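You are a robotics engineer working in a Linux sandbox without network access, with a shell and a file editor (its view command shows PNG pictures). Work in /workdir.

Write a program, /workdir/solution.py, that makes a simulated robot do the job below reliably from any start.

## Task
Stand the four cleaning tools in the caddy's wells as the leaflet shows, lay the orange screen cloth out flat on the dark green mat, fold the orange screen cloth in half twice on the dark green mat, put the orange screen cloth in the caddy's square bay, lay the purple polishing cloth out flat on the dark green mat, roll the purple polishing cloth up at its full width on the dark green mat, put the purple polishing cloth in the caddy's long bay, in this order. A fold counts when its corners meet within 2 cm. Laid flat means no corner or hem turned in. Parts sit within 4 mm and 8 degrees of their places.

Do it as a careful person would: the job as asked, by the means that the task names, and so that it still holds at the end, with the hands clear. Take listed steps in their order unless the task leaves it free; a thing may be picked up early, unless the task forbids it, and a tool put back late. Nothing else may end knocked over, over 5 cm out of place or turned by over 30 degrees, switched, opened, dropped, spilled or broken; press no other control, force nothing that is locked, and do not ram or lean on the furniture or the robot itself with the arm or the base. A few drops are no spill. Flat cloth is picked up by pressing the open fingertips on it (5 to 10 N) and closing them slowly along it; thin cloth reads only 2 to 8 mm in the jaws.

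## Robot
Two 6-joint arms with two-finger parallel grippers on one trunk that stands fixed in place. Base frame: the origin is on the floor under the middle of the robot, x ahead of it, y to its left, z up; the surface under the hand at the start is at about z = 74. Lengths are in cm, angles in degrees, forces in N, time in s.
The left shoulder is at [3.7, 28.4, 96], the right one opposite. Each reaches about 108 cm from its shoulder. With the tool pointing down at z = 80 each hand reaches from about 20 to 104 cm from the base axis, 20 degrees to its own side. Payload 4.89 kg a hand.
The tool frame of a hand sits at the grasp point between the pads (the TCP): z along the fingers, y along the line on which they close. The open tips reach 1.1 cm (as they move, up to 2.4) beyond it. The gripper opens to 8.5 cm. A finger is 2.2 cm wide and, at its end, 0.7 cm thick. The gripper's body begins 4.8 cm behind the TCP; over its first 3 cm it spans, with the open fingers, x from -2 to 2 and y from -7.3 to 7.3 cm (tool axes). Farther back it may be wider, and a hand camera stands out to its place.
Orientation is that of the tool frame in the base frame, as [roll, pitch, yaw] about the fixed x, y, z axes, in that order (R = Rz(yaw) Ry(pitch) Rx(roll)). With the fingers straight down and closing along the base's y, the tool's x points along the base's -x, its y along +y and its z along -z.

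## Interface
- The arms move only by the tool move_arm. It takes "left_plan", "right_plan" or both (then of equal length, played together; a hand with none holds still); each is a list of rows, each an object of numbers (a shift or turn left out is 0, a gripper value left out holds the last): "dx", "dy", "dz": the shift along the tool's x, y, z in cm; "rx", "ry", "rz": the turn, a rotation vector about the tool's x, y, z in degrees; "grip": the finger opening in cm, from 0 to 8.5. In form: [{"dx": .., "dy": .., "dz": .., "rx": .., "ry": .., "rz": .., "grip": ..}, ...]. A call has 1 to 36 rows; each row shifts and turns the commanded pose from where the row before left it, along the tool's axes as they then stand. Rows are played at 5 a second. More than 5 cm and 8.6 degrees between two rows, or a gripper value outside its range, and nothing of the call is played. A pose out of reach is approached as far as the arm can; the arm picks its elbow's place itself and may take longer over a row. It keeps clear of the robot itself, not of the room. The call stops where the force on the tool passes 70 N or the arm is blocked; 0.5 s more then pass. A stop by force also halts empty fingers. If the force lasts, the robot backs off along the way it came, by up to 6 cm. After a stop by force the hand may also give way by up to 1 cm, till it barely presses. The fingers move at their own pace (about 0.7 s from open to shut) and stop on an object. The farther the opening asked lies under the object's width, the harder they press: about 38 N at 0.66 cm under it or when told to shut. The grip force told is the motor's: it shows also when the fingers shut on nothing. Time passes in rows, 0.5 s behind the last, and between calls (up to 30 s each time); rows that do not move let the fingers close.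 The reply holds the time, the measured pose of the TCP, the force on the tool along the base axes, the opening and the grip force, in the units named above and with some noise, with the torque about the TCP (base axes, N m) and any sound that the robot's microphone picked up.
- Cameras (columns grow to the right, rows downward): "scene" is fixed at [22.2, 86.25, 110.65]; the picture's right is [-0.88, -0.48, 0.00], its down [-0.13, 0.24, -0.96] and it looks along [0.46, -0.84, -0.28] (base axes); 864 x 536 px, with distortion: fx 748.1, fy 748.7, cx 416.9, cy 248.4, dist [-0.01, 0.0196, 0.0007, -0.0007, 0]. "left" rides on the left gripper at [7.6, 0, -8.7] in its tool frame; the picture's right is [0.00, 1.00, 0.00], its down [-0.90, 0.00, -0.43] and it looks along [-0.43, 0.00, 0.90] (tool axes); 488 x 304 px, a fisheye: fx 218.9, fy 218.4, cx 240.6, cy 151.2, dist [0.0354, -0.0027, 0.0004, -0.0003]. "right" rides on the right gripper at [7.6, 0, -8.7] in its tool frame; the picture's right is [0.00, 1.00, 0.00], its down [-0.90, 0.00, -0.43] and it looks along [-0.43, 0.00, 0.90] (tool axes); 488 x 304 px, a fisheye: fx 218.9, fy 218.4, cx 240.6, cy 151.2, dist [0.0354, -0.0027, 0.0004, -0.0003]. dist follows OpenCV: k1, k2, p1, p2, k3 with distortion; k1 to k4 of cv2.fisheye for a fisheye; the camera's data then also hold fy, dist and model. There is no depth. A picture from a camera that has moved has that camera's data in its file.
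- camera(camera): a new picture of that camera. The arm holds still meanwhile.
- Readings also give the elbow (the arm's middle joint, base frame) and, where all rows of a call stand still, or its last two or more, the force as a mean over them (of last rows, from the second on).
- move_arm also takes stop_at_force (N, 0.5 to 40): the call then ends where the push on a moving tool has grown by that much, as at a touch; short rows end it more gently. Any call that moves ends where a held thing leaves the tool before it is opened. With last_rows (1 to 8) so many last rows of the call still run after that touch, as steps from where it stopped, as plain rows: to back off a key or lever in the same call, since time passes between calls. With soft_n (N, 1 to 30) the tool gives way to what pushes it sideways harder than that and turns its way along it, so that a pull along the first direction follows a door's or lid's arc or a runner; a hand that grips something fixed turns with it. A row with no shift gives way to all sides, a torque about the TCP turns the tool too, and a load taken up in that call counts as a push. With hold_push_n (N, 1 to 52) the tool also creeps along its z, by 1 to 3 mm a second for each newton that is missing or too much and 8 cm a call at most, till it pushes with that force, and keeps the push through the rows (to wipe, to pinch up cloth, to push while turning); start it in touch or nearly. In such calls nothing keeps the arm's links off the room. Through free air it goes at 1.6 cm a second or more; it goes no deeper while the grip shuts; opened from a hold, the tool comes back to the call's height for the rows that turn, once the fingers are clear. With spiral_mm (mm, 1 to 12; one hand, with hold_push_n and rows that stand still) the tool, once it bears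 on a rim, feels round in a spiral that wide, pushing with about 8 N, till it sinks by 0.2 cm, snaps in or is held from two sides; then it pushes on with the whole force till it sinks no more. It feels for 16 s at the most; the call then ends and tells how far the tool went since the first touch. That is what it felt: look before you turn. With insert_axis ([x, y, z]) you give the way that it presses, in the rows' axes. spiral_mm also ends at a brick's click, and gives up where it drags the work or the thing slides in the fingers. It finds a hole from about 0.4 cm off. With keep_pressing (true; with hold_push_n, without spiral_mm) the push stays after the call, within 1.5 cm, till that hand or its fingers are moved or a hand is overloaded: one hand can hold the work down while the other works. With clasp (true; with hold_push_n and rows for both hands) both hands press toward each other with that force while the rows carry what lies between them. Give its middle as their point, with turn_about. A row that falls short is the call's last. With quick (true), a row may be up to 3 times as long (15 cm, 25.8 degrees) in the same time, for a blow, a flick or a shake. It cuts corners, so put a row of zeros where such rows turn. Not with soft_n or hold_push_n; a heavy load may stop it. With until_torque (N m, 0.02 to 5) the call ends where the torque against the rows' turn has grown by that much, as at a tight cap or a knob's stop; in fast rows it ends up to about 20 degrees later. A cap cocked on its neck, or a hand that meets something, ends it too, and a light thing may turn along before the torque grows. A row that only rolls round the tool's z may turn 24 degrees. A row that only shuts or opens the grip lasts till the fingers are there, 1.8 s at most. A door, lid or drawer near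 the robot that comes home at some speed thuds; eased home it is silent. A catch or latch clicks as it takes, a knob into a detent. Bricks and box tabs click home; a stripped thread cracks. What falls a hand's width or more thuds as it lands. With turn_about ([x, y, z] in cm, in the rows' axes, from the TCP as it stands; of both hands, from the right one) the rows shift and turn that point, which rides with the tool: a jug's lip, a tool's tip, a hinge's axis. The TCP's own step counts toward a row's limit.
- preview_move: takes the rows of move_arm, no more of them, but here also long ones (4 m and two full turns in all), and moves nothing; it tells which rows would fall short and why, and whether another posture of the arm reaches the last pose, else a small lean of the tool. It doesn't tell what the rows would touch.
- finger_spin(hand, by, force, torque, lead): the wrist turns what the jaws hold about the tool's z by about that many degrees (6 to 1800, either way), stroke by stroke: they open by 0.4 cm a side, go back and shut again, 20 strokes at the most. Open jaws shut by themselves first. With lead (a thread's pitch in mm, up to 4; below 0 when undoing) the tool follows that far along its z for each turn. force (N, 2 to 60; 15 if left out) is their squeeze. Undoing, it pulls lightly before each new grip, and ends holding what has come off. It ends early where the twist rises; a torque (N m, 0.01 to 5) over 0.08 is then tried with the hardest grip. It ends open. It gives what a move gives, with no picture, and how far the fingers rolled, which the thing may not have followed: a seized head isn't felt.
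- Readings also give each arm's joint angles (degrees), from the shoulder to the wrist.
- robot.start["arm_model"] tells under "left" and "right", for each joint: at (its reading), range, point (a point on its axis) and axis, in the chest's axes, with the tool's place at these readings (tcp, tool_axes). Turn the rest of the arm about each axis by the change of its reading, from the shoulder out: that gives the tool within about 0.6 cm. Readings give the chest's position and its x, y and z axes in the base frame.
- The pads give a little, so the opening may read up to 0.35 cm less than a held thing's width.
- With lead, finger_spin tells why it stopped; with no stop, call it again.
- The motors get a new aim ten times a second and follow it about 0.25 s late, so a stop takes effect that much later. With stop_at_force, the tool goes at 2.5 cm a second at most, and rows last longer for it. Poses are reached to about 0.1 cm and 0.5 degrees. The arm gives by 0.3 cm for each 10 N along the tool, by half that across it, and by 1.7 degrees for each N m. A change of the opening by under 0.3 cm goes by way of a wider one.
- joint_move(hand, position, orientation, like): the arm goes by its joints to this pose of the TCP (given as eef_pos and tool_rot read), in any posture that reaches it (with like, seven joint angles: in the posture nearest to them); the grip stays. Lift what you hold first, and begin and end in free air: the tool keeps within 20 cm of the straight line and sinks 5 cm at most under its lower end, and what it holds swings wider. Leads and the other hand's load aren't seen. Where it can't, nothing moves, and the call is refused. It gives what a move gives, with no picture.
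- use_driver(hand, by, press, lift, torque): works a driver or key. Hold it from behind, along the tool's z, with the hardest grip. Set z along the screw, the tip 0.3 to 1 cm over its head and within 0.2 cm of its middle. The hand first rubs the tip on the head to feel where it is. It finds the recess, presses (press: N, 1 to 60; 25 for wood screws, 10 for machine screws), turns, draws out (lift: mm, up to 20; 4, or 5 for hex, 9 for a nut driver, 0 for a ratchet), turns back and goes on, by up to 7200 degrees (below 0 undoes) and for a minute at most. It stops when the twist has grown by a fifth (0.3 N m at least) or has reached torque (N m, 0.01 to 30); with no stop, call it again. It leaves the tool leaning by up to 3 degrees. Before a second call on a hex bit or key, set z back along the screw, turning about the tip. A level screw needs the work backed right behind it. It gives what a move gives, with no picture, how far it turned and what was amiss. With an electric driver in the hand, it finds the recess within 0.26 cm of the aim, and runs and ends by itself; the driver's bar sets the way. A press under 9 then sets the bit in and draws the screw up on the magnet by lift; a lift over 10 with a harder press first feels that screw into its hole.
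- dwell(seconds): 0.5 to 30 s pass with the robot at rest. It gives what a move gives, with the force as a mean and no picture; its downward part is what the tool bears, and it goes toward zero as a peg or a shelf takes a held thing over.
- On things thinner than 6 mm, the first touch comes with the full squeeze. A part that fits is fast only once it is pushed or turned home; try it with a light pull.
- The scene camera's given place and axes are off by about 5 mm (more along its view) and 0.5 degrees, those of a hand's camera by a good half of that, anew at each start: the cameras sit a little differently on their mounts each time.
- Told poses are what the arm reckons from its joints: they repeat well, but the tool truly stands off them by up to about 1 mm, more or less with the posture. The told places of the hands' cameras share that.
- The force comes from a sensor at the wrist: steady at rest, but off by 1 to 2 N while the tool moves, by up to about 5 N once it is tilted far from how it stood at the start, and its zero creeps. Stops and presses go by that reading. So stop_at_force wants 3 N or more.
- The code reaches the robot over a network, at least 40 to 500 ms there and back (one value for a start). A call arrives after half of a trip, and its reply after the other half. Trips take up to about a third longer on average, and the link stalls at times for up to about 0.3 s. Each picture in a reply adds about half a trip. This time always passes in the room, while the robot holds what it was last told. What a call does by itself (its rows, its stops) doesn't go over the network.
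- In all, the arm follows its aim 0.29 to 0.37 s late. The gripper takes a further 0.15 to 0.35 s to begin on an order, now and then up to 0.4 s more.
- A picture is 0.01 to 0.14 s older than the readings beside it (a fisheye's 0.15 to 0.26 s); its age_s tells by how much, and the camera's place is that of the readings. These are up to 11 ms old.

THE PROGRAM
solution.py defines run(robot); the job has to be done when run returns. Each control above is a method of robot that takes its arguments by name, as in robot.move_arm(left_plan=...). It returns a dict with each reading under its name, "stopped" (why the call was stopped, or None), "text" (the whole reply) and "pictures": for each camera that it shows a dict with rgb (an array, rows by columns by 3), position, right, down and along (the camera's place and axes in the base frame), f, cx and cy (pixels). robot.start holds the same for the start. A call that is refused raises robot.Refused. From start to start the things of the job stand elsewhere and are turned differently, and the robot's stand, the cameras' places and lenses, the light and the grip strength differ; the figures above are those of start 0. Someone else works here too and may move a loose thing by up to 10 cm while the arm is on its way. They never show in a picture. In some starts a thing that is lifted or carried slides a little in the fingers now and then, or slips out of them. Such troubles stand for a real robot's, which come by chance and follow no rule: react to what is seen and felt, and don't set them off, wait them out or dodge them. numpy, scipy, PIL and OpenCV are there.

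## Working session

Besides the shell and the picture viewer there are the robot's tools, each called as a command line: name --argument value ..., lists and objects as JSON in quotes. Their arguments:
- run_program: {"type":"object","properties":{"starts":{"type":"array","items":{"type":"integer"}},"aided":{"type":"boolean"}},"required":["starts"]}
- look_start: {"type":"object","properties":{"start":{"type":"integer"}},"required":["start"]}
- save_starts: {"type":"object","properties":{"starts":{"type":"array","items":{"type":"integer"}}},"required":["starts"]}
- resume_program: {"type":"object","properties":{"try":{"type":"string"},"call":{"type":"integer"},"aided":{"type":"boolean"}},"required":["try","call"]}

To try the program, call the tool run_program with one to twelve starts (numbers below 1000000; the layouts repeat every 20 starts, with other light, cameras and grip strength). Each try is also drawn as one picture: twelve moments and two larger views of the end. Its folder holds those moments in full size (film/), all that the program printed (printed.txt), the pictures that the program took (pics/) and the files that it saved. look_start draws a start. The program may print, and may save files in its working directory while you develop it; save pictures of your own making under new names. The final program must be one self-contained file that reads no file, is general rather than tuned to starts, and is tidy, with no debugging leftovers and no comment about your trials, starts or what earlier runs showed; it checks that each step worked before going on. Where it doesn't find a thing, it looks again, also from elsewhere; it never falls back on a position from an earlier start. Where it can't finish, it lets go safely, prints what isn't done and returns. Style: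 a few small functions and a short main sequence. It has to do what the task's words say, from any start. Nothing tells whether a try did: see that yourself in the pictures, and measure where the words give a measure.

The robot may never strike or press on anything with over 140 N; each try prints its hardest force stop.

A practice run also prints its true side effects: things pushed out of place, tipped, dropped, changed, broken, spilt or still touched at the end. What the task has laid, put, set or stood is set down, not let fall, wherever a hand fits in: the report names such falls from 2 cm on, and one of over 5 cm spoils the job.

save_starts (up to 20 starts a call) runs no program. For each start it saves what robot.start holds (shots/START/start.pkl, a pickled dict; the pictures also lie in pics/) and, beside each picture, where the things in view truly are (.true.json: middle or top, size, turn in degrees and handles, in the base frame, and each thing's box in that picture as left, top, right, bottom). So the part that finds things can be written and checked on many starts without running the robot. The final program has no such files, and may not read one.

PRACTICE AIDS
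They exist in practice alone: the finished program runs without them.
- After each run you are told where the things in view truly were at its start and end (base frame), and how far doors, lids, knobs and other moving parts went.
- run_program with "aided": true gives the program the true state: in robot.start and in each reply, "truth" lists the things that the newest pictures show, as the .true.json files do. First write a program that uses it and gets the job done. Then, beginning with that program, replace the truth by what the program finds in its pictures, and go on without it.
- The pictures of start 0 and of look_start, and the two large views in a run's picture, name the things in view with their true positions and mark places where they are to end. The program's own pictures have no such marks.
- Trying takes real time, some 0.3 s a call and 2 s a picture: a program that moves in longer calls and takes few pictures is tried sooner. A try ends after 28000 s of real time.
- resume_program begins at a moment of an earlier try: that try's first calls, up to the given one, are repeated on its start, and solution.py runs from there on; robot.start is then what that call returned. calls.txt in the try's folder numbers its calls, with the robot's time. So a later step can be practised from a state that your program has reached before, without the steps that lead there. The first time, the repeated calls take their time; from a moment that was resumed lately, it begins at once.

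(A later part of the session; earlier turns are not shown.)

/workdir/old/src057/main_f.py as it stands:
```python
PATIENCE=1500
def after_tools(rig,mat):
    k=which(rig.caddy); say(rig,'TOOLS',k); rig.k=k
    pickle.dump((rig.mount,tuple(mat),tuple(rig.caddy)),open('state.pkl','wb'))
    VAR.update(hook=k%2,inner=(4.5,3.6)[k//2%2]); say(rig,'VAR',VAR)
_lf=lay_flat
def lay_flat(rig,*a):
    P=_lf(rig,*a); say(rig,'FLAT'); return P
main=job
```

```bash
cd /workdir && cat src/50_cloth.py src/60_flat.py
```

```text
# ---------------------------------------------------------------- seeing cloth

Cloth = namedtuple("Cloth", "name colour size")
ORANGE = Cloth("orange screen cloth", (23, 8, 0.35, 1.0, 0.12), (26.4, 26.4))
PURPLE = Cloth("purple polishing cloth", (272, 45, 0.15, 1.0, 0.03), (35.4, 24.4))
CAMERA = np.array([7.6, 0.0, -8.7])      # a hand camera's place in its tool frame
MAT_HALF = 19.5
BRINK = 21.5                 # from the mat's middle to the table's near edge
STEP = 0.25                  # the spacing of an outline's points
ROUND = np.array([(1, -1), (1, 1), (-1, 1), (-1, -1)])        # a rectangle's corners, anticlockwise


def area(points):
    return cv2.contourArea(np.asarray(points, np.float32), True)


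def middle_of(points):
    return (points.min(0) + points.max(0)) / 2


def gaps(points, places):
    return dist(np.asarray(places)[..., None, :], points).min(-1)


def nearest(points, places):
    return points[dist(np.asarray(places)[..., None, :], points).argmin(-1)]


def sides_of(corners):
    return np.stack([corners, np.roll(corners, -1, 0)], 1)


def outward(side):
    return turned(unit(side[1] - side[0]), -90)


def table_top(view, mat):
    """Where the picture shows the table and what lies on it. The caddy may hide the table's right end."""
    seen = np.vstack([view.patch(largest(grown(grown(wooden(view) | green(view), 2), -4))),
                      mat.centre + [[-15, 6 - TO_WALL], [20, 6 - TO_WALL]], placed(mat, ROUND * MAT_HALF)])
    hull = cv2.convexHull(np.clip(seen, mat.centre - [BRINK + 1, TO_WALL - 1], mat.centre + [45, 53]).astype(np.float32))[:, 0]
    border = np.linspace(hull, np.roll(hull, -1, 0), 30, axis=1).reshape(-1, 2)
    return cv2.fillPoly(np.zeros(view.free.shape, np.uint8), [view.pixels(at(border, TABLE)).astype(np.int32)], 1) > 0


def spot_cloth(view, cloth, mat, z=TABLE + 0.2):
    """The cloth's outline on the table, anticlockwise, and whether all of it is in view; or None, False."""
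    mask = view.colour(*cloth.colour) & table_top(view, mat)
    mask = ndimage.binary_fill_holes(mask & grown(largest(grown(grown(mask, 1), -3)), 9))
    if mask.sum() < 150:
        return None, False
    fine = cv2.resize(cv2.GaussianBlur(mask.astype(np.float32), (0, 0), 0.6), None, fx=3, fy=3) > 0.5
    contours, _ = cv2.findContours(fine.astype(np.uint8), cv2.RETR_EXTERNAL, cv2.CHAIN_APPROX_NONE)
    points = view.on_plane((max(contours, key=cv2.contourArea)[:, 0] - 1) / 3, z)
    points = ndimage.gaussian_filter1d(points if area(points) > 0 else points[::-1], 2, 0, mode="wrap")
    way = np.cumsum(dist(points, np.roll(points, 1, 0)))
    even = np.stack([np.interp(np.arange(0, way[-1], STEP), way, c, period=way[-1]) for c in points.T], 1)
    whole = not (grown(mask, 2) & ~view.free).any() and not mask[:2].any()
    return even, whole


def look_down(rig, hand, place, distance=45.0):
    """A view with a place on the table in the middle of what the fingers leave free."""
    for lean in range(0, 40, 3):
        rot = facing(0, 4 - lean)
        pos = at(place, TABLE) - rot.apply(CAMERA + distance * unit([-0.18, 0, 1]))
        if spare_reach(hand, pos, rot) > 1:
            break
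    return look_from(rig, hand, pos, pos[2] - TABLE, 0, 4 - lean)


def park(rig, hand, mat):
    """Takes a hand out of the other one's way."""
    if dist(rig.pos(hand), resting(hand, mat).pos) > 3:
        travel(rig, {hand: resting(hand, mat)})


def shed(rig, mat):
    """Works each hand's fingers low over the mat, in case cloth clings to them."""
    for hand, other in permutations(HANDS):
        park(rig, other, mat)
        travel(rig, {hand: reachable(hand, at(mat.centre, TABLE + 9), facing())}, TABLE + 35)
        rig.move({hand: [Pose(grip=opening) for opening in (6, 4, 2, 2, 2, 4, 6, 6)]})


def find_cloth(rig, cloth, mat, near):
    """The outline of the whole cloth, seen from above it."""
    rig.cloth = cloth.name  #DEV
    for count, place in enumerate([near, *(mat.centre + shift for shift in ((0, 0), (5, 32), (0, -35)))] * 2):
        if count == 4:
            shed(rig, mat)
        for distance in cloth.size[0] + np.array([11, 11, 19]):
            hand, other = HANDS if place[1] > mat.centre[1] - 20 else HANDS[::-1]
            park(rig, other, mat)
            points, whole = spot_cloth(look_down(rig, hand, place, distance), cloth, mat)
            if points is None or not 60 < area(points) < 1.3 * np.prod(cloth.size):
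                break
            if whole and dist(middle_of(points), place) < 12:
                return points
            place = middle_of(points)
    raise Failed(f"the {cloth.name} was not found")


def spread_corners(points, size, suspect=(0, 0)):
    """Where a sheet's corners would lie if all that is turned in were opened out; in doubt, towards suspect."""
    def fit(frame):
        outside = (abs(within(frame, points)) - half).max(1)
        return np.sum(np.exp(-(outside / 0.5) ** 2) - np.clip(outside - 0.6, 0, 2)) + 8 * frame.centre @ suspect

    half, frames = np.divide(size, 2), []
    for yaw in np.arange(-45, 135, 0.75):
        local = turned(points, -yaw)
        low, high = np.percentile(local, [3, 97], axis=0)
        slack = half - (high - low) / 2
        frames += [Frame(turned((low + high) / 2 + slack * shift, yaw), yaw) for shift in grid((0, 0), 1, 1).reshape(-1, 2)]
    return placed(max(frames, key=fit), ROUND * half)


def sharp_corner(points, near):
    """Where the outline's two edges beside a corner would meet."""
    ring = np.roll(points, -np.argmin(dist(points, near)), 0)
    edges = ring[12:32], ring[-32:-12]
    normals = [outward((edge[:4].mean(0), edge[-4:].mean(0))) for edge in edges]
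    return near + np.linalg.lstsq(normals, [n @ (edge.mean(0) - near) for n, edge in zip(normals, edges)], rcond=0.5)[0]


def worst_flaw(points, corners):
    """Where the outline falls most short of the flat cloth's (a place, or several along a hem), by how much, and the way out."""
    border = np.linspace(corners, np.roll(corners, -1, 0), 6, endpoint=False, axis=1).reshape(-1, 2)
    short = np.array([-cv2.pointPolygonTest(points.astype(np.float32), tuple(p), True) - 0.4 for p in border])
    hem_short = np.sort(short.reshape(4, 6)[:, 1:])[:, 1]
    short[::6] = np.maximum(short[::6], gaps(points, [sharp_corner(points, c) for c in corners]))
    k, hem = np.argmax(short), np.argmax(hem_short)
    if hem_short[hem] > max(0.7, short[k] / 3):
        return nearest(points, border[6 * hem + 1:6 * hem + 6]), max(hem_short[hem] + 0.8, short[k]), outward(sides_of(corners)[hem])
    return nearest(points, border[[k]]), short[k], unit(outward(border[[k - 1, k]]) + outward(border[[k, k - 23]]))


def bends(points, reach):
    """How sharply the outline turns at each point, over some reach either way."""
    ahead, behind = (np.roll(points, k * int(reach / STEP), 0) for k in (-1, 1))
    return wrap(bearing((ahead - points).T) - bearing((points - behind).T))


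def hems(points, size):
    """The outline's straight stretches from corner to corner: how much like a whole hem each is, its ends, their bends."""
    tight, wide = bends(points, 1.5), bends(points, 5)
    corners = np.flatnonzero((tight + wide == ndimage.maximum_filter1d(tight + wide, 13, mode="wrap")) & (tight + wide > 50))
    for pair in map(list, permutations(corners, 2)):
        ends, span = points[pair], dist(*points[pair])
        inset = (ends[0] - np.roll(points, -pair[0], 0)) @ outward(ends)
        crooked = abs(inset[:(pair[1] - pair[0]) % len(points)]).max()
        if 17.5 < span < size[0] + 2.5 and crooked < 3.5:
            cornered = np.sum(1.4 * np.exp(-((wide[pair] - 90) / 22) ** 2) + np.minimum(tight[pair], 80) / 60)
            misfit = min(abs(span - np.array(size)))
            yield cornered + min(inset.max(), 22) / 8 - 0.3 * crooked - 0.2 * misfit, ends, wide[pair]


# ---------------------------------------------------------------- handling cloth

Grip = namedtuple("Grip", "place yaw lean", defaults=[(0.0, 0.0)])
SLIT = 1.5                   # the opening with which cloth is only touched
NEAREST = 33.0               # how near to the robot the fingertips may come


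def tips_at(hand, tip, yaw, lean=(0.0, 0.0)):
    """The pose with the shut fingertips at a point. The wrist leans as told, and back if reach needs it."""
    rot = leaning(lean, np.linalg.norm(lean)) * facing(yaw)
    for back in range(57):
        pose = Pose(tip - rot.apply([0, 0, tip_reach(0)]) + UP * abs(rot.apply([1.1, 0, 0])[2]), rot)
        if spare_reach(hand, pose.pos, rot) > 0.3:
            break
        way = retreat(hand, pose.pos, rot)
        level = way @ heading(yaw)          # leaning along the yaw keeps both fingertips level
        rot = leaning(heading(yaw) * level if abs(level) > (0.3 if back < 30 else 0.65) else way, 1) * rot
    return pose


def fingertip(rig, hand):
    return rig.pos(hand) + rig.rot(hand).apply([0, 0, tip_reach(0)])


def grip_of(rig, hand):
    return Grip(fingertip(rig, hand)[:2], lean_and_yaw(rig.rot(hand))[3])


def out_of_reach(hand, place):
    """By how much an upright hand falls short of a place on the table."""
    return max(-spare_reach(hand, at(place, TABLE + 2), DOWN), 0)


def for_both(places):
    """Two places, in the order in which the left and the right hand get at them best."""
    return max((places, places[::-1]), key=lambda p: unit(p[0] - p[1])[1] - min(sum(map(out_of_reach, HANDS, p)) / 10, 0.6))


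def across(place, way, lean=0.0):
    """A grip that closes along a direction, the wrist leaning that way."""
    return Grip(place, wrap(bearing(way) + 105, 180) - 15, way * lean)


def pair_of_grips(left, right):
    """Both hands' grips, closing across the line between two places, cameras outward. Close wrists lean apart."""
    line = unit(left - right)
    lean = line * np.clip(14.2 + 13 * abs(line[0]) - dist(left, right), 0, 12)
    yaws = np.clip([wrap(bearing(line) - 90) - 90 * SIDE[h] for h in HANDS], -160, 160)
    return {h: Grip(place, yaw, SIDE[h] * lean) for h, place, yaw in zip(HANDS, (left, right), yaws)}


def edge_grips(points, ends, along, inset):
    """Both hands' grips so far along from the ends of an edge, which is given anticlockwise, and so far inside it."""
    places = nearest(points, ends + np.outer(np.multiply(along, (1, -1)), unit(ends[1] - ends[0])))
    return pair_of_grips(*for_both(places - outward(ends) * inset))


def shifted(grips, shift):
    return {h: grip._replace(place=grip.place + shift) for h, grip in grips.items()}


def raised(grips, height):
    return {h: grip._replace(place=at(grip.place, TABLE + height)) for h, grip in grips.items()}


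def holds(rig, hands, least=0.07):
    return all(least < rig.width(hand) < 3 and rig.asked[hand] == 0 for hand in hands)


def carry(rig, stations, speed=20.0):
    """Takes the fingertips through stations, each a grip for every hand. Tells whether the cloth is still held."""
    paths = {h: [tips_at(h, *station[h]) for station in stations] for h in stations[0]}
    return not rig.move(paths, speed) and holds(rig, paths)


def touch(rig, grips, opening):
    """Sets the fingertips on the cloth. Tells whether they got there."""
    def poses(height):
        return {h: tips_at(h, *grip)._replace(grip=opening) for h, grip in raised(grips, height).items()}

    height = min(fingertip(rig, h)[2] for h in grips) - TABLE
    over = poses(np.clip(height, 2, 15))
    if rig.move({h: [Pose(rig.pos(h) + UP * max(2 - height, 0)), over[h], poses(1.8)[h]] for h in grips}):
        return False
    rig.move(poses(tip_reach(opening) - 2.8), speed=2.5, stop_at_force=3)
    return True


def slide_fingers(rig, hands, way, opening, force, tilt=0.0):
    """Opens or shuts the fingers along the cloth. Only the finger on the side of way moves, or both if that is zero.

    For each cm that they shut, the wrist tips that way by tilt, which keeps the moving finger down beside a thick stack.
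    """
    start = max(map(rig.width, hands))
    grips = np.pad(np.linspace(min(start, OPEN), opening, int(2.8 * abs(opening - start)) + 2), 3, "edge")
    steps = np.roll(np.diff(grips, prepend=grips[0]), 1) / 2
    sinks = np.maximum(-np.diff(tip_reach(grips), prepend=tip_reach(grips[0])), 0.002)
    sides = {h: rig.rot(h).inv().apply(at(way, 0))[1] for h in hands}
    return rig.play({h: [{"dy": float(step * side), "dz": float(sink), "rx": float(-2 * step * side * tilt), "grip": float(grip)}
                         for step, sink, grip in zip(steps, sinks, grips)] for h, side in sides.items()}, hold_push_n=force)


def pinch(rig, grips, opening, way=(0, 0), tilt=0.0):
    """Presses the open fingertips on the cloth and shuts them along it. Tells whether each hand has cloth."""
    if not touch(rig, grips, opening):
        return False
    if slide_fingers(rig, grips, way, 0, 7, tilt):
        slide_fingers(rig, grips, way, 0, 7, tilt)
    say(rig, 'pinched', [rig.width(h) for h in grips], [round(float(fingertip(rig,h)[2]-74),2) for h in grips])  #DEV
    return holds(rig, grips, 0.12)


def pick_up(rig, grips):
    """Pinches up the top layer alone: narrowly at first, then wider with a hand that got nothing."""
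    for opening in (2.9, 3.4, 4.0, 4.8):
        pinch(rig, grips, opening)
        grips = {h: grip for h, grip in grips.items() if not holds(rig, [h], 0.12)}
        if not grips:
            return True
        lift_off(rig, grips, 2)
    return False


def rub(rig, shifts, force=3):
    """Moves the cloth under the fingertips."""
    rig.move({h: [Pose(rig.pos(h) + at(shift * part, 0)) for part in (0.01, 0.02, 0.03, 1)] for h, shift in shifts.items()},
             speed=5, hold_push_n=force)


def lift_off(rig, hands, height=12):
    paths = {h: [reachable(h, rig.pos(h) + UP * rise, rig.rot(h)) for rise in (2, height)] for h in hands}
    if rig.move(paths, speed=15):
        rig.move({h: path[-1] for h, path in paths.items()}, speed=15)


def put_down(rig, hands, mat):
    """Lowers whatever the hands still hold to the table, lets go of it and lifts them clear."""
    busy = [h for h in hands if rig.asked[h] == 0]
    aloft = {h: fingertip(rig, h) for h in busy if holds(rig, [h]) and fingertip(rig, h)[2] > TABLE + 4}
    if aloft:
        grips = {h: grip_of(rig, h) for h in aloft}
        for idle in set(HANDS) - set(aloft):
            park(rig, idle, mat)
        grips = shifted(grips, mat.centre - np.mean([grip.place for grip in grips.values()], 0))
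        carry(rig, [raised(grips, max(tip[2] for tip in aloft.values()) - TABLE), raised(grips, 4)])
    if busy:
        rig.grip(busy, 5, rows=1)
        lift_off(rig, busy)


# ---------------------------------------------------------------- laying cloth out flat

def work_place(cloth, mat):
    """The middle of the place on the mat where both hands reach the flat cloth best."""
    play = np.minimum(MAT_HALF - 1 - np.divide(cloth.size, 2), 4.5)
    return mat.centre + np.clip([58, 0] - mat.centre, -play, play)


def take_tip(rig, hand, points, tip, mat):
    """Pinches a bit of cloth that sticks out. Gives the grip and the way into the cloth there, or None, None."""
    inward = unit(points[dist(points, tip) < 5].mean(0) - tip + 0.5 * unit(points.mean(0) - tip))
    place = np.maximum(tip + inward * 2.5, mat.centre - [BRINK - 3, 99])
    grip = Grip(place, wrap(bearing(inward) + 20 * SIDE[hand], 180) - 20 * SIDE[hand])
    return (grip, inward) if pick_up(rig, {hand: grip}) else (None, None)


def hanging_length(rig, cloth, mat):
    """How far the cloth hangs under the left hand, as the right one sees it from the side."""
    view, tip = rig.look("right"), fingertip(rig, "left")
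    points, _ = spot_cloth(view, cloth, mat)
    part = (tip[1] - view.eye[1]) / (80 if points is None else max(points[:, 1].min() - view.eye[1], 1))
    return np.clip(tip[2] - view.eye[2] + part * (view.eye[2] - TABLE), 18, np.hypot(*cloth.size) - 3)


def trail(rig, points, tip, cloth, mat):
    """Hangs the cloth by a tip from the left hand and trails it across the mat. Gives its outline, or None."""
    def stations(*way):
        yaw = np.clip(grip.yaw + wrap(-90 - bearing(inward)), -135, 135)
        return [{"left": Grip(at(mat.centre + [-4, y], TABLE + height), yaw, (0, 12))} for y, height in way]

    grip, inward = take_tip(rig, "left", points, tip, mat)
    if grip and carry(rig, [raised(shifted({"left": grip}, inward * 4), 14)] + stations((-8, np.hypot(*cloth.size)))):
        hang = hanging_length(rig, cloth, mat)
        say(rig, 'ACT', 'hang', float(hang), 'true', thang(rig, cloth))  #DEV
        if carry(rig, stations((-17, hang + 3), (3, hang - 5), (3 + 0.55 * hang, hang / 2), (hang - 4, 1.5))):
            return spot_cloth(look_from(rig, "right", mat.centre - [3, 0], 26, 0, 4), cloth, mat)[0]


def open_out(rig, points, cloth, mat):
    """What hangs lowest is a corner: finds two opposite ones and lays the cloth down by them."""
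    tip = max(points[::3], key=lambda p: dist(p, points.mean(0) - rig.loose * 2) - out_of_reach("left", p) + CHANCE.uniform(0, 1))
    if dist(tip, points.mean(0)) ** 2 > area(points):       # a long bundle opens from its side
        tip = nearest(points, points.mean(0) + CHANCE.normal(0, 2, 2))
    for shortfall in (7.5, 9, 12):
        points = trail(rig, points, tip, cloth, mat)
        if points is None:
            return
        held = fingertip(rig, "left")[:2]
        tip = points[np.argmax(dist(points, held))]
        say(rig, 'tail', float(dist(tip, held)), tcloth(rig, cloth))  #DEV
        if dist(tip, held) > np.hypot(*cloth.size) - shortfall:
            if take_tip(rig, "right", points, tip, mat)[0]:
                lay_down(rig, 1, 23, cloth, mat)
            return
        put_down(rig, ["left"], mat)
        park(rig, "right", mat)


def lay_down(rig, forward, length, cloth, mat):
    """Lifts the cloth in both hands, draws it taut and trails it onto the mat, away from the robot or towards it."""
    def abreast(place, height, turn=1.0):
        offset = heading(skew * (1 - turn) + 90) * span / 2
        return {h: Grip(at(np.maximum(g.place, [NEAREST, -99]), TABLE + height), np.clip(yaws[h] - skew * turn, -160, 160),
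                        g.lean + [2 * forward, 0]) for h, g in pair_of_grips(place + offset, place - offset).items()}

    left, right = (fingertip(rig, h)[:2] for h in HANDS)
    yaws, spot = {h: lean_and_yaw(rig.rot(h))[3] for h in HANDS}, work_place(cloth, mat)
    middle, span, skew = (left + right) / 2, dist(left, right), wrap(bearing(left - right) - 90)
    aloft, hang, end = spot - [6 * forward, 0], length - 3.5, length / 2 - 5
    if not carry(rig, [abreast(middle + (aloft - middle) * s, 6 + (length - 4) * s ** 0.5, s) for s in np.linspace(0, 1, 5)]):
        return False
    rig.move({h: Pose(rig.pos(h) + [0, SIDE[h] * 6, 0]) for h in HANDS}, speed=0.9, stop_at_force=2)
    say(rig, 'taut', span, dist(*(fingertip(rig, h) for h in HANDS)), [(rig.force(h)[1].item(), rig.width(h)) for h in HANDS]); rig.look('scene')  #DEV
    span, rig.loose = dist(*(fingertip(rig, h) for h in HANDS)) - 0.7, np.array([-forward, 0])
    way = [(end - hang - 9, hang + 2.5), (end - hang + 4, hang - 4), (end - 4, hang / 3), (end, 2.2), (end - 0.4, 1.3), (end - 2.2, 0.4)]
    return carry(rig, [abreast(spot + [max(x, -25) * forward, 0], height) for x, height in way], speed=14)


def hem_to_hold(points, cloth, loose, lays, mat):
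    """The ends of the likeliest hem and the grips on it, or None. Short hems and the loose one come first."""
    options = []
    for likeness, ends, bend in hems(points, cloth.size):
        grips = edge_grips(points, ends, np.interp(bend, [105, 125], [1.8, 4.5]), 3.0)
        trouble = sum(out_of_reach(h, g.place) + max(mat.centre[0] - BRINK + 3 - g.place[0], 0) * 9 for h, g in grips.items())
        merit = likeness + 0.4 * outward(ends) @ loose + (dist(*ends) < 29) - trouble / 5
        if merit > 3.2 and dist(*(g.place for g in grips.values())) > 13:
            options.append((merit + CHANCE.uniform(0, 0.5 + 0.4 * lays), ends, grips))
    return max(options, key=lambda option: option[0])[1:] if options else None


def lay_by_hem(rig, ends, grips, turn_over, cloth, mat):
    """Takes the cloth by the ends of a hem and lays it down anew; turned over, what was tucked under comes on top."""
    forward = np.sign((ends[1] - ends[0]) @ (grips["left"].place - grips["right"].place)) * (-1 if turn_over else 1)
    if pick_up(rig, grips) and lay_down(rig, forward, cloth.size[int(dist(*ends) > 29)], cloth, mat):
        if turn_over:
            swing(rig, {h: grip_of(rig, h) for h in HANDS}, np.array([3 * forward, 0]), 55, 1.0)
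            withdraw(rig, HANDS, 3, mat)
        else:
            slide_fingers(rig, HANDS, (forward, 0), 6.5, 4)
            lift_off(rig, HANDS)


def drag(rig, points, side, reach, cloth, mat):
    """Draws the cloth by a side, under two fingertips, till that side lies square so far from the work place's middle."""
    grips, turn = edge_grips(points, nearest(points, side), 2.5, 2.2), wrap(-bearing(outward(side)), 90)
    goal = work_place(cloth, mat) + turned(outward(side), turn) * reach
    if touch(rig, grips, SLIT):
        rub(rig, {h: goal + turned(g.place - side.mean(0), turn) * 1.05 - g.place for h, g in grips.items()})
    lift_off(rig, HANDS)


def drag_clear(rig, points, corners, out, cloth, mat):
    """Draws the cloth away from a flaw, as far as the mat and reach allow, which pulls out wrinkles and tucks."""
    def reach(side):
        edge = np.clip(spot + outward(side).round() * 20, mat.centre - MAT_HALF + 1, np.minimum(mat.centre + MAT_HALF - 1, [91, 99]))
        return dist(edge, spot)

    spot = work_place(cloth, mat)
    side = max(sides_of(corners), key=lambda s: (reach(s) - (s.mean(0) - spot) @ outward(s)) * (0.35 - outward(s) @ out))
    drag(rig, points, side, reach(side), cloth, mat)


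def flaw_grips(rig, places, out, mat):
    """Grips at a flaw: of both hands if it is a long one, else of one hand, the other being parked."""
    if dist(places[0], places[-1]) > 15:
        return pair_of_grips(*for_both(places.mean(0) + np.outer([7.8, -7.8], unit(places[0] - places[-1]))))
    hand, other = sorted(HANDS, key=lambda h: out_of_reach(h, places[0]))
    park(rig, other, mat)
    return {hand: across(places[0], out)}


def unroll(rig, grips, short, out):
    """Rolls out what is turned under by rubbing its crease inwards twice, and draws the cloth back."""
    for inset, stroke in ((1.7, short + 1), (short / 2 + 2.7, short / 2 + 1.5)):
        if not touch(rig, shifted(grips, -out * inset), SLIT):
            break
        rub(rig, {h: -out * stroke for h in grips}, 5)
    else:
        rub(rig, {h: out * (1.5 * short + 2.5) for h in grips})
    lift_off(rig, grips)


def stroke_open(rig, grips, out):
    """Opens what is turned over: one finger holds the cloth down while the other strokes outwards."""
    if touch(rig, {h: grip._replace(lean=grip.lean - out * 1.5) for h, grip in grips.items()}, SLIT):
        slide_fingers(rig, grips, out, OPEN - 0.2, 6)
        rig.move({h: [Pose(rig.pos(h) + UP), Pose(rig.pos(h) + UP * 2, grip=6)] for h in grips}, speed=6)    # taut cloth clings to the tips
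    lift_off(rig, grips, 10)


def repair(rig, points, corners, step, cloth, mat):
    """Works on the worst flaw of a nearly flat cloth; successive steps try different means."""
    places, short, out = worst_flaw(points, corners)
    if step == 0 and area(points) < 0.985 * np.prod(cloth.size):
        say(rig, 'ACT', 'drag')  #DEV
        drag_clear(rig, points, corners, out, cloth, mat)
    elif step == 3:
        say(rig, 'ACT', 'unroll' + '2' * (len(places) > 1))  #DEV
        unroll(rig, flaw_grips(rig, places, out, mat), min(short, 4), out)
    else:
        say(rig, 'ACT', 'stroke' + '2' * (len(places) > 1))  #DEV
        stroke_open(rig, flaw_grips(rig, places - out * (np.clip(short, 1.5, 3.4) + 1.9), out, mat), out)


def fetch(rig, points, mat):
    """Takes the cloth with the right hand and lifts it clear of the caddy."""
    park(rig, "left", mat)
    place = points.mean(0) + CHANCE.normal(0, 0.7, 2)
    grip = max((Grip(place, yaw) for yaw in range(-120, 121, 15)), key=lambda g: ease([g._replace(place=at(place, FLOOR))], rig.caddy))
    if pinch(rig, {"right": grip}, 4):
        carry(rig, [raised({"right": grip}, 38)])


def lay_flat(rig, cloth, mat, near):
    """Lays the cloth out flat and square on the mat, lengthwise away from the robot. Gives its outline."""
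    repairs = lays = 0
    while rig.state["clock"] < PATIENCE:
        points = find_cloth(rig, cloth, mat, near)
        near, corners = work_place(cloth, mat), spread_corners(points, cloth.size, rig.loose * (1 if repairs in (2, 4) else -1))
        share, short = area(points) / np.prod(cloth.size), worst_flaw(points, corners)[1]
        nearly_flat = share > 0.86 and short < 6 and np.ptp(points[:, 0]) > cloth.size[0] - 5
        say(rig, cloth.name[:6], [round(float(short), 1)], float(share), 0, tcloth(rig, cloth))  #DEV
        if points.mean(0)[1] < mat.centre[1] - 20:
            say(rig, 'ACT', 'fetch')  #DEV
            fetch(rig, points, mat)
        elif nearly_flat and short < 0.85 + 0.08 * repairs and share > 0.96 - 0.002 * repairs:
            if abs(within(mat, points)).max() < MAT_HALF + 0.2 and abs(wrap(bearing(corners[1] - corners[0]), 90)) < 8:
                return points
            side = sides_of(corners)[np.argmax([(s.mean(0) - mat.centre) @ outward(s) for s in sides_of(corners)]) - 2]
            say(rig, 'ACT', 'centre')  #DEV
            drag(rig, points, side, dist(side.mean(0), corners.mean(0)) + 0.5, cloth, mat)
        elif nearly_flat and repairs < (5 if share > 0.935 else 3):
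            repair(rig, points, corners, repairs, cloth, mat)
            repairs, lays = repairs + 1, 0
        elif share > 0.35 and lays < (3 if share < 0.75 else 5) and (hem := hem_to_hold(points, cloth, rig.loose, lays, mat)):
            say(rig, 'ACT', 'flip' if repairs == 5 and share > 0.94 else 'lay')  #DEV
            lay_by_hem(rig, *hem, repairs == 5 and share > 0.94, cloth, mat)
            repairs, lays = 0, lays + 1
        else:
            say(rig, 'ACT', 'open')  #DEV
            open_out(rig, points, cloth, mat)
            repairs = lays = 0
        put_down(rig, HANDS, mat)
    raise Failed(f"the {cloth.name} would not lie flat")
```

```bash
cd /workdir && cat src/dbg.py; cat tr.sh rl.sh; cat src/main_p.py src/main_r.py; grep -v '^$' runs/061_start99/printed.txt | cut -c1-200 | head -60; sed -n 80,125p runs/061_start99/calls.txt | cut -c1-150
```

```text
# ---- DEV ONLY
import time, pickle, json
_T0=time.time()
def log(*a):
    with open('log.txt','a') as o: print(*a,file=o)
_move,_look=Rig.play,Rig.look
def _m(self,rows,**o):
    r=_move(self,rows,**o)
    if r and 'as much as was asked' not in r: log('   STOP',self.state['clock'],r)
    for l in self.state['text'].split('\n'):
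        if not l.startswith(('clock','left_','right_','chest','left joints','right joints','stopped','stops so far')): log('   TXT',self.state['clock'],l[:250])
    return r
Rig.play=_m
_N=[0]
def _l(self,hand):
    if hand!="scene": self.settle()
    r=self.robot.camera(camera=hand); p=r['pictures'][hand]
    if r.get('truth'):
        self.truth=getattr(self,'truth',{}); self.truth.update({t['name']:t for t in r['truth']})
    import sys
    f=sys._getframe(1); names=[]
    while f and len(names)<4:
        if not f.f_code.co_name.startswith('<'): names.append(f.f_code.co_name)
        f=f.f_back
    with open('looks.jsonl','a') as o:
        o.write(json.dumps(dict(n=_N[0],cloth=getattr(self,'cloth',''),hand=hand,clock=self.state['clock'],by=names,position=[float(x) for x in p['position']],mount=[float(x) for x in self.mount.get(hand,[])],width=self.state.get(hand+'_grip_width'),pos=self.state.get(hand+'_eef_pos'),rot=self.state.get(hand+'_tool_rot'),truth=r.get('truth')))+'\n')
    _N[0]+=1
    return View(p,self.mount[hand],Pose(self.pos(hand),self.rot(hand),self.width(hand))) if hand!='scene' else None
Rig.look=_l
def say(rig,*a):
    log(f"[{rig.state['clock']:.0f}s/{time.time()-_T0:.0f} p{_N[0]}]",*[np.round(x,2).tolist() if isinstance(x,(np.ndarray,float)) else x for x in a])
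def init_truth(rig):
    rig.truth={t['name']:t for t in rig.robot.start.get('truth',[])}
def terr(rig,name,p):
    t=getattr(rig,'truth',{}).get(name)
    return '' if not t else f"true-est {np.round(np.array(t['centre'][:2])-p[:2],2)} z {t.get('foot_top_z')} tilt {t.get('tilt')}"
def tcloth(rig,c):
    t=getattr(rig,'truth',{}).get(c.name)
    if not t: return ''
    K=np.array(t['own_corners']); return f"T {np.round(dist(K,np.roll(K,1,0)),1)} top {t['top_z']-74:.1f} open {t['lies_open']}"
job=run
def run(robot):
    try: main(robot)
    except Exception:
        import traceback; log('CRASH',traceback.format_exc())
LIMIT=[9999]
STATE={}
FOLD_SLACK=[1.5]
SNAPS=[True]
def snap(rig,c,tag=''):
    if not SNAPS[0]: return
    rig.cloth=c.name; rig.settle(); rig.look('scene'); t=getattr(rig,'truth',{}).get(c.name)
    say(rig,'SNAP',tag,*((np.array(t['own_corners']),t['top_z']) if t else ()),[rig.width(h) for h in HANDS])
def tfold(rig):
    t=getattr(rig,'truth',{}).get(ORANGE.name)
    if not t: return ''
    K=np.array(t['own_corners']); D=np.sort(dist(K[:,None],K)[np.triu_indices(4,1)]); return f"TF {np.round(D,1)} top {t['top_z']-74:.1f}"
def resume(robot,k):
    rig=Rig(robot); m,mat,cad=STATE[k]; rig.mount={h:np.array(v) for h,v in m.items()}; mat=Frame(np.array(mat[0]),mat[1]); ROOM['wall']=mat.centre[1]-TO_WALL
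    return rig,mat,Frame(np.array(cad[0]),cad[1])
VAR={'hem':3.6,'felt':0.1,'inner':5.0,'lean':4.5,'inset':1.8,'open':3.4}
def peek(rig,c,tag,hands=HANDS):
    if not SNAPS[0]: return
    snap(rig,c,tag)
    for h in hands: rig.look(h); say(rig,'PEEK',tag)
CAD=[(68.2,-45,48),(79.8,-43.9,26),(73.5,-53.9,-83),(65,-50.5,-11),(78.3,-47,3),(81.5,-47.1,-174),(56.6,-46.6,-126),(61,-35.4,-109),(62.7,-36.7,-172),(72.6,-38.5,42),(77.5,-52,75),(78.9,-41,-127),(73.7,-50.7,-88),(70.4,-39.9,13),(67,-48.9,-104),(67,-50.6,-172),(59.9,-47.3,106),(67.1,-54,70),(72.4,-34.1,-95),(57.8,-54,-96)]
def which(caddy): return int(np.argmin(dist(np.array(CAD)*[1,1,.3],[*caddy.centre,caddy.yaw*.3])))
def thang(rig,c):
    t=getattr(rig,'truth',{}).get(c.name)
    return np.sort(fingertip(rig,'left')[2]-np.array(t['own_corners'])[:,2]) if t else ''
# tr.sh K  (trial body on stdin)
cd /workdir; sh b.sh main_r; echo "K_=$1" >> solution.py; echo "def trial(rig,mat):" >> solution.py; sed 's/^/    /' >> solution.py; python3 -c "import ast;ast.parse(open('/workdir/solution.py').read())"
cd /workdir; d=$(ls -d runs/[0-9]* | sort | tail -1); grep -v -e TXT -e FEEL $d/log.txt | sed 's/^\[[^]]* p/[/' | cut -c1-220
def main(robot):
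    rig=Rig(robot)
    mat,views=survey(rig); park(rig,'right',mat)
    k=int(abs(robot.start['left_eef_pos'][0])*100)
    def rows(v):
        back=rig.rot('left').inv(); X,Z=np.array([1.,0,0]),UP
        def r(d,t=0): return dict(zip(('dx','dy','dz','rx','ry','rz'),map(float,[*back.apply(d),*back.apply([0,t,0])])))
        two=[1,-1,-1,1]*3; one=[.5]+[-1,1]*5+[-.5]
        return {'H2':[r(X*12*s) for s in two],'H1':[r(X*14.9*s) for s in one],'V1':[r(Z*14.9*s) for s in [1,-1]*6],
                'V2':[r(Z*12*s) for s in [1,1,-1,-1]*3],'W':[r(X*14.9*s,-25*s) for s in one]}[v]
    for j,(c,near) in enumerate(((ORANGE,(-7,33)),(PURPLE,(16,32)))):
        P=find_cloth(rig,c,mat,mat.centre+near); home=P.mean(0)
        tip=max(P[::3],key=lambda p:dist(p,P.mean(0))-out_of_reach('left',p)); say(rig,'ACT','open')
        g,_=take_tip(rig,'left',P,tip,mat)
        if not g: continue
        top=Grip(at((50,mat.centre[1]+25),TABLE+np.hypot(*c.size)+2),0)
        carry(rig,[{'left':Grip(at(g.place,TABLE+30),g.yaw)},{'left':top}]); snap(rig,c,'hang')
        V=['H2','V1','W','V2','H1']
        for v in np.roll(V,(k+2*j)%5):
            t=rig.state['clock']; rig.play({'left':rows(v)+[{}]*3},quick=True); say(rig,'took',v,rig.state['clock']-t); snap(rig,c,v)
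        if j==0: carry(rig,[{'left':Grip(at(home,TABLE+35),0)},{'left':Grip(at(home,TABLE+4),0)}]); rig.grip('left',5,1); lift_off(rig,['left'])
PATIENCE=690
def kk(rig,tag,hands=()):
    rig.settle(); rig.look('scene'); K=np.array(rig.truth[ORANGE.name]['own_corners'])
    if tag=='f1':
        L=sorted(range(4),key=lambda i:K[i,0] if np.ptp(K[:,0])>15 else -K[i,1]); rig.F=getattr(rig,'F',np.c_[-K[:,2],K[:,:2]*0]); rig.under=-rig.loose; rig.order=sorted(L[:2],key=lambda i:-rig.F[i,:2]@rig.under)+sorted(L[2:],key=lambda i:rig.F[i,:2]@rig.under)
    if not hasattr(rig,'F'): rig.F=K
    K=K[getattr(rig,'order',[0,1,2,3])]; f=lambda v:'('+','.join(f'{x:.1f}' for x in v)+')'
    say(rig,'KK',tag,[rig.width(h) for h in HANDS],f(K[0]-[0,0,74]),*[f(K[i]-K[0]) for i in (1,2,3)],float(dist(K[:,None,:2],K[:,:2]).max()),float(dist(K[:,None],K).max()),rig.truth[ORANGE.name]['top_z']-74)
    for h in hands: rig.look(h)
def see(rig,mat,tag):
    P=find_cloth(rig,ORANGE,mat,work_place(ORANGE,mat)); kk(rig,tag); say(rig,'box',extent(box_of(P)),gaps(P,box_of(P)))
    return P,np.array([sharp_corner(P,c) for c in box_of(P)])
def main(robot):
    rig,mat,rig.caddy=resume(robot,K_); rig.cloth=ORANGE.name
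    try: trial(rig,mat)
    except Failed as e: say(rig,e)
Stopped, because the keyboard brush does not stand in its well. Not done: standing the tools in their wells; folding and stowing the orange cloth; rolling and stowing the purple cloth.
80 112.2 s move_arm
81 114.2 s move_arm
82 115.3 s dwell
83 115.4 s camera
84 117.9 s move_arm
85 118.9 s dwell
86 119.0 s camera
87 121.3 s move_arm
88 123.3 s move_arm
89 124.2 s move_arm
90 126.1 s move_arm
91 127.2 s dwell
92 127.2 s camera
93 130.1 s move_arm
94 131.2 s dwell
95 131.2 s camera
96 135.5 s move_arm
97 136.6 s dwell
98 136.6 s camera
99 139.7 s move_arm
100 140.7 s dwell
101 140.8 s camera
102 142.5 s move_arm
103 143.6 s dwell
104 143.6 s camera
105 146.1 s move_arm
106 149.6 s move_arm
107 152.1 s move_arm
108 154.4 s move_arm
109 157.2 s move_arm
110 158.1 s move_arm
111 159.5 s move_arm
112 160.6 s dwell
113 160.6 s camera
114 162.4 s move_arm
115 163.4 s dwell
116 163.5 s camera
117 166.0 s move_arm
118 168.9 s move_arm
119 169.8 s move_arm
120 172.3 s move_arm
121 174.5 s move_arm
122 175.8 s move_arm
123 177.5 s move_arm
124 178.5 s dwell
125 178.6 s camera
```

```bash
cd /workdir; cat src/main_q.py src/main_f.py; grep -v -e TXT runs/061_start99/log.txt | cut -c1-220 | sed -n 1,40p; grep -l fallen runs/*/log.txt | tr '\n' ' '; echo; grep -l 'seated' runs/*/log.txt | wc -l
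```

```text
def main(robot):
    rig,mat,caddy=resume(robot,11); rig.cloth=ORANGE.name
    P=spot_cloth(rig.look('left'),ORANGE,mat)[0]; B=box_of(P)
    for op,f,dx,yaw in ((1.8,7,2.6,0),(2.4,7,3.2,35),(3.0,3,2.6,90),(2.4,7,3.4,90),(2.4,3,2.6,0),(3.0,7,3,-35),(3.0,7,3,0)):
        g={'left':Grip(B[2]+[dx,-3.2],yaw),'right':Grip(B[3]+[dx+.6,3.8],yaw)}
        touch(rig,g,op)
        if slide_fingers(rig,g,(0,0),0,f): slide_fingers(rig,g,(0,0),0,f)
        w=[rig.width(h) for h in HANDS]
        for _ in range(2):
            if not rig.move({h:tips_at(h,*x) for h,x in raised(g,4.5).items()},8): break
        snap(rig,ORANGE,f'{op}/{f}/{yaw}'); say(rig,w)
        rig.move({h:tips_at(h,*x) for h,x in raised(g,.5).items()},8)
        if slide_fingers(rig,g,(0,0),op+.3,4): slide_fingers(rig,g,(0,0),op+.3,4)
        lift_off(rig,g,3)
PATIENCE=1250
def after_tools(rig,mat):
    k=which(rig.caddy); say(rig,'TOOLS',k); rig.k=k
    pickle.dump((rig.mount,tuple(mat),tuple(rig.caddy)),open('state.pkl','wb'))
    VAR.update(inset=(1.3,2.2)[k%2],inner=(4.6,5.8)[k//2%2],lean=(4.8,4.1)[k//2%2],leeway=1.0); say(rig,'VAR',VAR)
_lf=lay_flat
def lay_flat(rig,*a):
    P=_lf(rig,*a); say(rig,'FLAT'); return P
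_sp=stow_packet
def stow_packet(rig,*a):
    _sp(rig,*a); return False
main=job
[39s/60 p13] swab tube 0.83 true-est [-0.2  -0.12] z [74.0, 82.5] tilt 0
[45s/63 p13] width 2.59
[55s/74 p16] over well [0.0, 0.02] 0.96 true-est [-0.23  0.06] z [80.4, 88.9] tilt 0
[59s/77 p16] down [0.11, -0.03, 0.5]
[65s/82 p17] seated 0.76 0 true-est [-0.12 -0.02] z [74.4, 82.9] tilt 0
[70s/88 p19] screen cleaner bottle 0.58 true-est [-0.2  -0.02] z [74.0, 86.4] tilt 0
[79s/93 p19] width 3.57
[89s/102 p22] over well [0.05, 0.09] 0.95 true-est [-0.19  0.09] z [80.4, 92.8] tilt 0
[93s/107 p22] down [-0.02, -0.02, 0.52]
[99s/111 p23] seated 0.71 0 true-est [-0.22 -0.08] z [74.4, 86.8] tilt 0
[105s/116 p25] keyboard brush 0.56 true-est [-0.25 -0.11] z [74.0, 86.1] tilt 0
[112s/120 p25] width 2.31
   STOP 121.3 stopped in row 4 (right hand): the held thing left the tool; the commanded pose is now the measured one
[127s/132 p28] seated 0.08 1.5 true-est [-9.62 -3.58] z [73.8, 77.1] tilt 88
[131s/135 p29] seated 0.07 0 true-est [-9.61 -3.65] z [73.8, 77.1] tilt 88
[137s/138 p30] seated 0.04 0 true-est [-9.53 -3.57] z [73.8, 77.1] tilt 88
[144s/144 p32] fallen keyboard brush [59.8, -60.47, 74.87] 176.0 [-0.42, -0.91, 0.0] true-est [-0.27 -0.05] z [73.8, 77.1] tilt 88
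[152s/149 p32] width 2.17
   STOP 154.4 stopped in row 6 (right hand): the held thing left the tool; the commanded pose is now the measured one
[163s/158 p34] fallen keyboard brush [58.17, -65.83, 74.87] 180.0 [-0.42, -0.91, 0.0] true-est [-0.12  0.23] z [73.9, 77.1] tilt 88
[172s/163 p34] width 0.53
[181s/169 p36] fallen keyboard brush [58.31, -65.8, 74.87] 180.0 [-0.42, -0.91, 0.0] true-est [-0.26  0.2 ] z [73.9, 77.1] tilt 88
[190s/173 p36] width 0.56
[199s/180 p38] fallen keyboard brush [58.24, -65.78, 74.87] 180.0 [-0.42, -0.91, 0.0] true-est [-0.19  0.18] z [73.9, 77.1] tilt 88
[208s/186 p38] width 0.49
[216s/192 p40] fallen keyboard brush [58.26, -65.95, 74.87] 178.0 [-0.42, -0.91, 0.0] true-est [-0.21  0.14] z [73.9, 77.1] tilt 88
[225s/197 p40] width 0.49
[235s/203 p42] fallen keyboard brush [58.15, -65.89, 74.87] 178.0 [-0.42, -0.91, 0.0] true-est [-0.11  0.08] z [73.9, 77.1] tilt 88
[243s/208 p42] width 0.59
[252s/214 p44] fallen keyboard brush [58.23, -65.8, 74.87] 180.0 [-0.42, -0.91, 0.0] true-est [-0.18  0.2 ] z [73.9, 77.1] tilt 88
[261s/219 p44] width 0.59
[270s/225 p46] Failed: the keyboard brush does not stand in its well
runs/028_start8/log.txt runs/030_start13/log.txt runs/035_start0/log.txt runs/061_start99/log.txt 
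135
```

```bash
cd /workdir && for d in runs/061_start*; do echo "== $d"; grep -e "ends" -e rolled -e 'ACT bay' -e STOWED $d/log.txt | awk '/ends/{gsub(/[\[\],]/,"",$4); gsub(/[\[\],]/,"",$5); printf "%s/%s ", $4,$5; next} {print substr($0,1,110)}' | tail -8; done
```

```text
== runs/061_start82
[1498s/2854 p106] ACT bay [8.12, 7.04] [13.66, 13.08] [0.45, 1.16, 0.64, 0.48] TF [0.9 0.9 1.  2.5 2.9 3.3] to
[1524s/2908 p108] STOWED
30.82/29.28 25.72/24.53 20.06/19.02 18.76/18.39 13.19/13.4 12.8/12.8 13.51/13.29 11.46/10.46 6.95/6.98 [1912s/3635 p143] ACT rolled [7.04, 25.77]
[1962s/3731 p147] ACT bay [4.3, 14.49] [7.97, 24.75] [2.45, 1.88, 0.39, 0.2] TF [0.4 0.6 1.  1.1 1.1 1.3] top 
[1962s/3731 p147] STOWED
== runs/061_start83
[2068s/3410 p143] ACT bay [7.64, 8.53] [14.35, 14.07] [0.79, 2.83, 0.72, 0.37] TF [1.  1.2 1.2 2.2 3.  3.3] to
[2095s/3482 p145] STOWED
29.33/29.63 23.62/23.87 18.74/18.93 17.54/18.12 12.81/13.19 11.86/12.24 12.23/12.17 10.68/10.01 9.0/8.99 7.65/6.34 [2634s/4433 p188] ACT rolled [7.34, 26.75]
[2681s/4519 p192] ACT bay [5.29, 14.58] [8.79, 25.59] [0.1, 1.41, 0.77, 4.68] TF [0.7 1.5 1.6 1.7 2.  2.3] top
== runs/061_start86
[1315s/2114 p101] ACT bay [7.01, 8.33] [13.45, 13.67] [0.38, 2.59, 0.24, 0.39] TF [0.9 1.  1.3 1.5 1.7 2.1] to
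[1342s/2180 p103] STOWED
29.41/29.26 24.68/23.44 19.5/18.63 15.4/14.37 10.54/9.68 6.36/5.98 [1652s/2979 p129] ACT rolled [6.39, 26.93]
[1702s/3076 p133] ACT bay [7.12, 15.14] [9.08, 25.26] [0.64, 2.91, 1.24, 3.76] TF [0.7 1.3 2.1 2.3 2.5 2.5] to
29.14/29.62 23.69/23.56 18.38/18.77 15.35/15.1 10.23/10.32 7.11/7.37 [2420s/4234 p181] ACT rolled [7.01, 26.07]
[2469s/4324 p185] ACT bay [4.06, 14.48] [7.91, 25.48] [0.41, 0.93, 2.17, 1.55] TF [0.7 1.3 2.1 2.3 2.4 2.5] to
[2469s/4324 p185] STOWED
== runs/061_start89
[612s/791 p56] ACT bay [7.11, 7.46] [13.19, 13.43] [0.43, 0.45, 1.12, 0.47] TF [0.3 2.  2.  2.2 3.  3. ] top 3
[643s/850 p58] STOWED
29.8/29.6 22.29/23.71 20.57/21.48 17.17/17.74 13.12/13.95 8.22/8.5 6.48/7.62 [1114s/1676 p90] ACT rolled [7.25, 25.58]
[1164s/1771 p94] ACT bay [4.03, 14.9] [7.18, 25.01] [1.25, 0.48, 1.22, 2.1] TF [1.  1.3 1.7 2.2 2.4 2.6] top 3
[1164s/1771 p94] STOWED
== runs/061_start91
[885s/1288 p73] ACT bay [8.46, 7.75] [13.88, 13.71] [0.49, 2.26, 0.5, 0.41] TF [0.7 0.7 1.  1.2 1.3 1.8] top 3
[912s/1337 p75] STOWED
29.55/29.46 26.77/26.83 23.64/23.77 22.73/23.6 20.46/21.8 15.77/16.47 10.96/11.46 6.34/6.62 [1517s/2547 p120] ACT rolled [5.88, 26.22]
[1564s/2670 p124] ACT bay [3.95, 14.45] [7.11, 25.29] [2.53, 1.26, 0.34, 0.75] TF [0.9 1.  1.1 1.4 2.1 2.2] to
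[1564s/2670 p124] STOWED
== runs/061_start92
[866s/1320 p74] ACT bay [7.54, 7.73] [13.6, 13.87] [0.73, 1.61, 0.34, 0.51] TF [0.9 1.5 1.5 2.3 2.7 3.3] top 3
[893s/1368 p76] STOWED
27.48/29.91 22.34/26.76 17.49/21.87 13.74/16.96 9.05/11.29 6.65/8.15 7.71/8.5 7.29/8.83 9.99/11.61 5.73/8.3 [1370s/2454 p118] ACT rolled [7.82, 26.7]
[1418s/2578 p122] ACT bay [4.27, 14.99] [8.16, 26.4] [4.53, 0.76, 0.41, 0.41] TF [0.6 1.  1.4 1.8 2.4 2.6] top
[1418s/2578 p122] STOWED
== runs/061_start93
[541s/808 p53] ACT bay [7.32, 7.87] [13.39, 13.75] [0.57, 0.74, 1.98, 0.62] TF [1.3 1.4 1.6 2.1 2.5 2.5] top 3
[571s/863 p55] STOWED
29.51/31.32 24.93/26.71 20.63/22.09 17.83/18.77 13.36/13.49 7.77/7.86 [1244s/2135 p96] ACT rolled [7.16, 24.97]
[1295s/2246 p100] ACT bay [4.25, 13.79] [7.9, 23.98] [3.03, 0.37, 0.6, 0.82] TF [1.  1.5 1.7 2.  2.1 2.1] top 
[1295s/2246 p100] STOWED
== runs/061_start94
[674s/1062 p58] ACT bay [8.03, 7.81] [13.78, 13.3] [1.29, 0.15, 0.56, 0.54] TF [0.6 1.6 1.6 1.9 2.2 3.1] top 3
[704s/1125 p60] STOWED
31.73/29.57 23.58/22.81 19.34/17.92 18.73/18.3 14.56/13.27 10.2/8.95 7.77/7.71 [1406s/2468 p103] ACT rolled [8.07, 26.03]
[1458s/2605 p107] ACT bay [6.12, 14.2] [9.58, 24.86] [0.53, 1.89, 1.85, 1.7] TF [0.4 1.4 1.5 1.6 1.8 2.1] top 
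28.65/29.25 23.06/22.22 17.45/17.5 13.41/13.24 9.56/10.17 7.93/8.42 7.06/7.38 [2072s/3783 p150] ACT rolled [6.5, 26.48]
[2129s/3877 p154] ACT bay [4.17, 13.51] [7.95, 25.69] [2.25, 0.58, 2.7, 2.17] TF [0.4 1.4 1.5 1.6 1.8 2.1] top
[2129s/3877 p154] STOWED
== runs/061_start95
[617s/871 p56] ACT bay [7.79, 11.0] [13.95, 16.73] [1.88, 1.3, 3.13, 1.76] TF [ 1.2  2.4  3.1 11.3 13.2 13.2] 
[1631s/2822 p108] ACT bay [8.12, 7.6] [13.97, 13.81] [1.36, 0.54, 0.64, 2.41] TF [0.7 1.4 1.8 2.2 3.  3.2] top
[1661s/2885 p110] STOWED
29.08/29.22 25.63/24.78 21.07/20.23 17.58/17.32 12.0/12.13 10.52/9.55 6.98/8.17 7.12/9.21 9.85/8.03 9.94/9.59 7.09/6.89 [2245s/3905 p154] ACT rolled [5.93, 25.77]
[2308s/4014 p158] ACT bay [3.97, 13.33] [7.74, 24.9] [0.32, 1.63, 2.04, 0.31] TF [0.6 1.4 1.4 2.4 2.4 2.5] top
[2308s/4014 p158] STOWED
== runs/061_start96
[714s/1247 p62] ACT bay [7.97, 8.3] [14.13, 13.64] [0.41, 0.29, 3.04, 0.57] TF [0.6 1.3 1.7 2.4 2.9 4.1] top 3
[1446s/2726 p103] ACT bay [7.73, 8.51] [14.09, 13.84] [0.31, 0.31, 4.27, 1.45] TF [1.5 1.8 2.1 2.2 3.  3.8] to
[2228s/4045 p149] ACT bay [8.38, 7.19] [14.28, 12.96] [0.64, 0.55, 3.11, 0.96] TF [1.5 2.1 2.8 2.8 3.3 4. ] to
[2253s/4096 p151] STOWED
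29.65/29.66 24.46/25.09 20.51/21.52 17.37/17.46 11.88/13.19 10.88/11.96 10.27/10.57 10.5/11.04 11.0/10.99 10.85/9.44 8.46/7.51 [2720s/5166 p195] ACT rolled [8.04, 25.54]
[2771s/5275 p199] ACT bay [6.04, 13.64] [9.37, 24.86] [1.51, 3.92, 0.85, 1.02] TF [1.5 2.2 2.3 2.6 2.8 3.1] to
== runs/061_start98
[1342s/2261 p103] ACT bay [7.86, 11.45] [13.01, 17.84] [0.31, 0.65, 1.61, 3.66] TF [ 1.3  1.5  2.7 13.7 14.  1
[2026s/3510 p141] ACT bay [7.46, 7.25] [13.78, 13.25] [0.61, 1.54, 0.37, 0.46] TF [0.2 1.3 1.6 1.7 1.8 1.9] to
[2052s/3556 p143] STOWED
29.29/29.37 23.4/23.31 22.08/22.09 17.3/17.07 15.87/15.16 10.16/10.15 7.19/7.33 [2451s/4222 p174] ACT rolled [6.49, 25.86]
[2500s/4311 p178] ACT bay [3.97, 14.32] [7.56, 24.59] [0.9, 1.0, 1.02, 1.56] TF [0.9 0.9 1.  1.1 1.4 1.6] top 
[2500s/4311 p178] STOWED
== runs/061_start99
```

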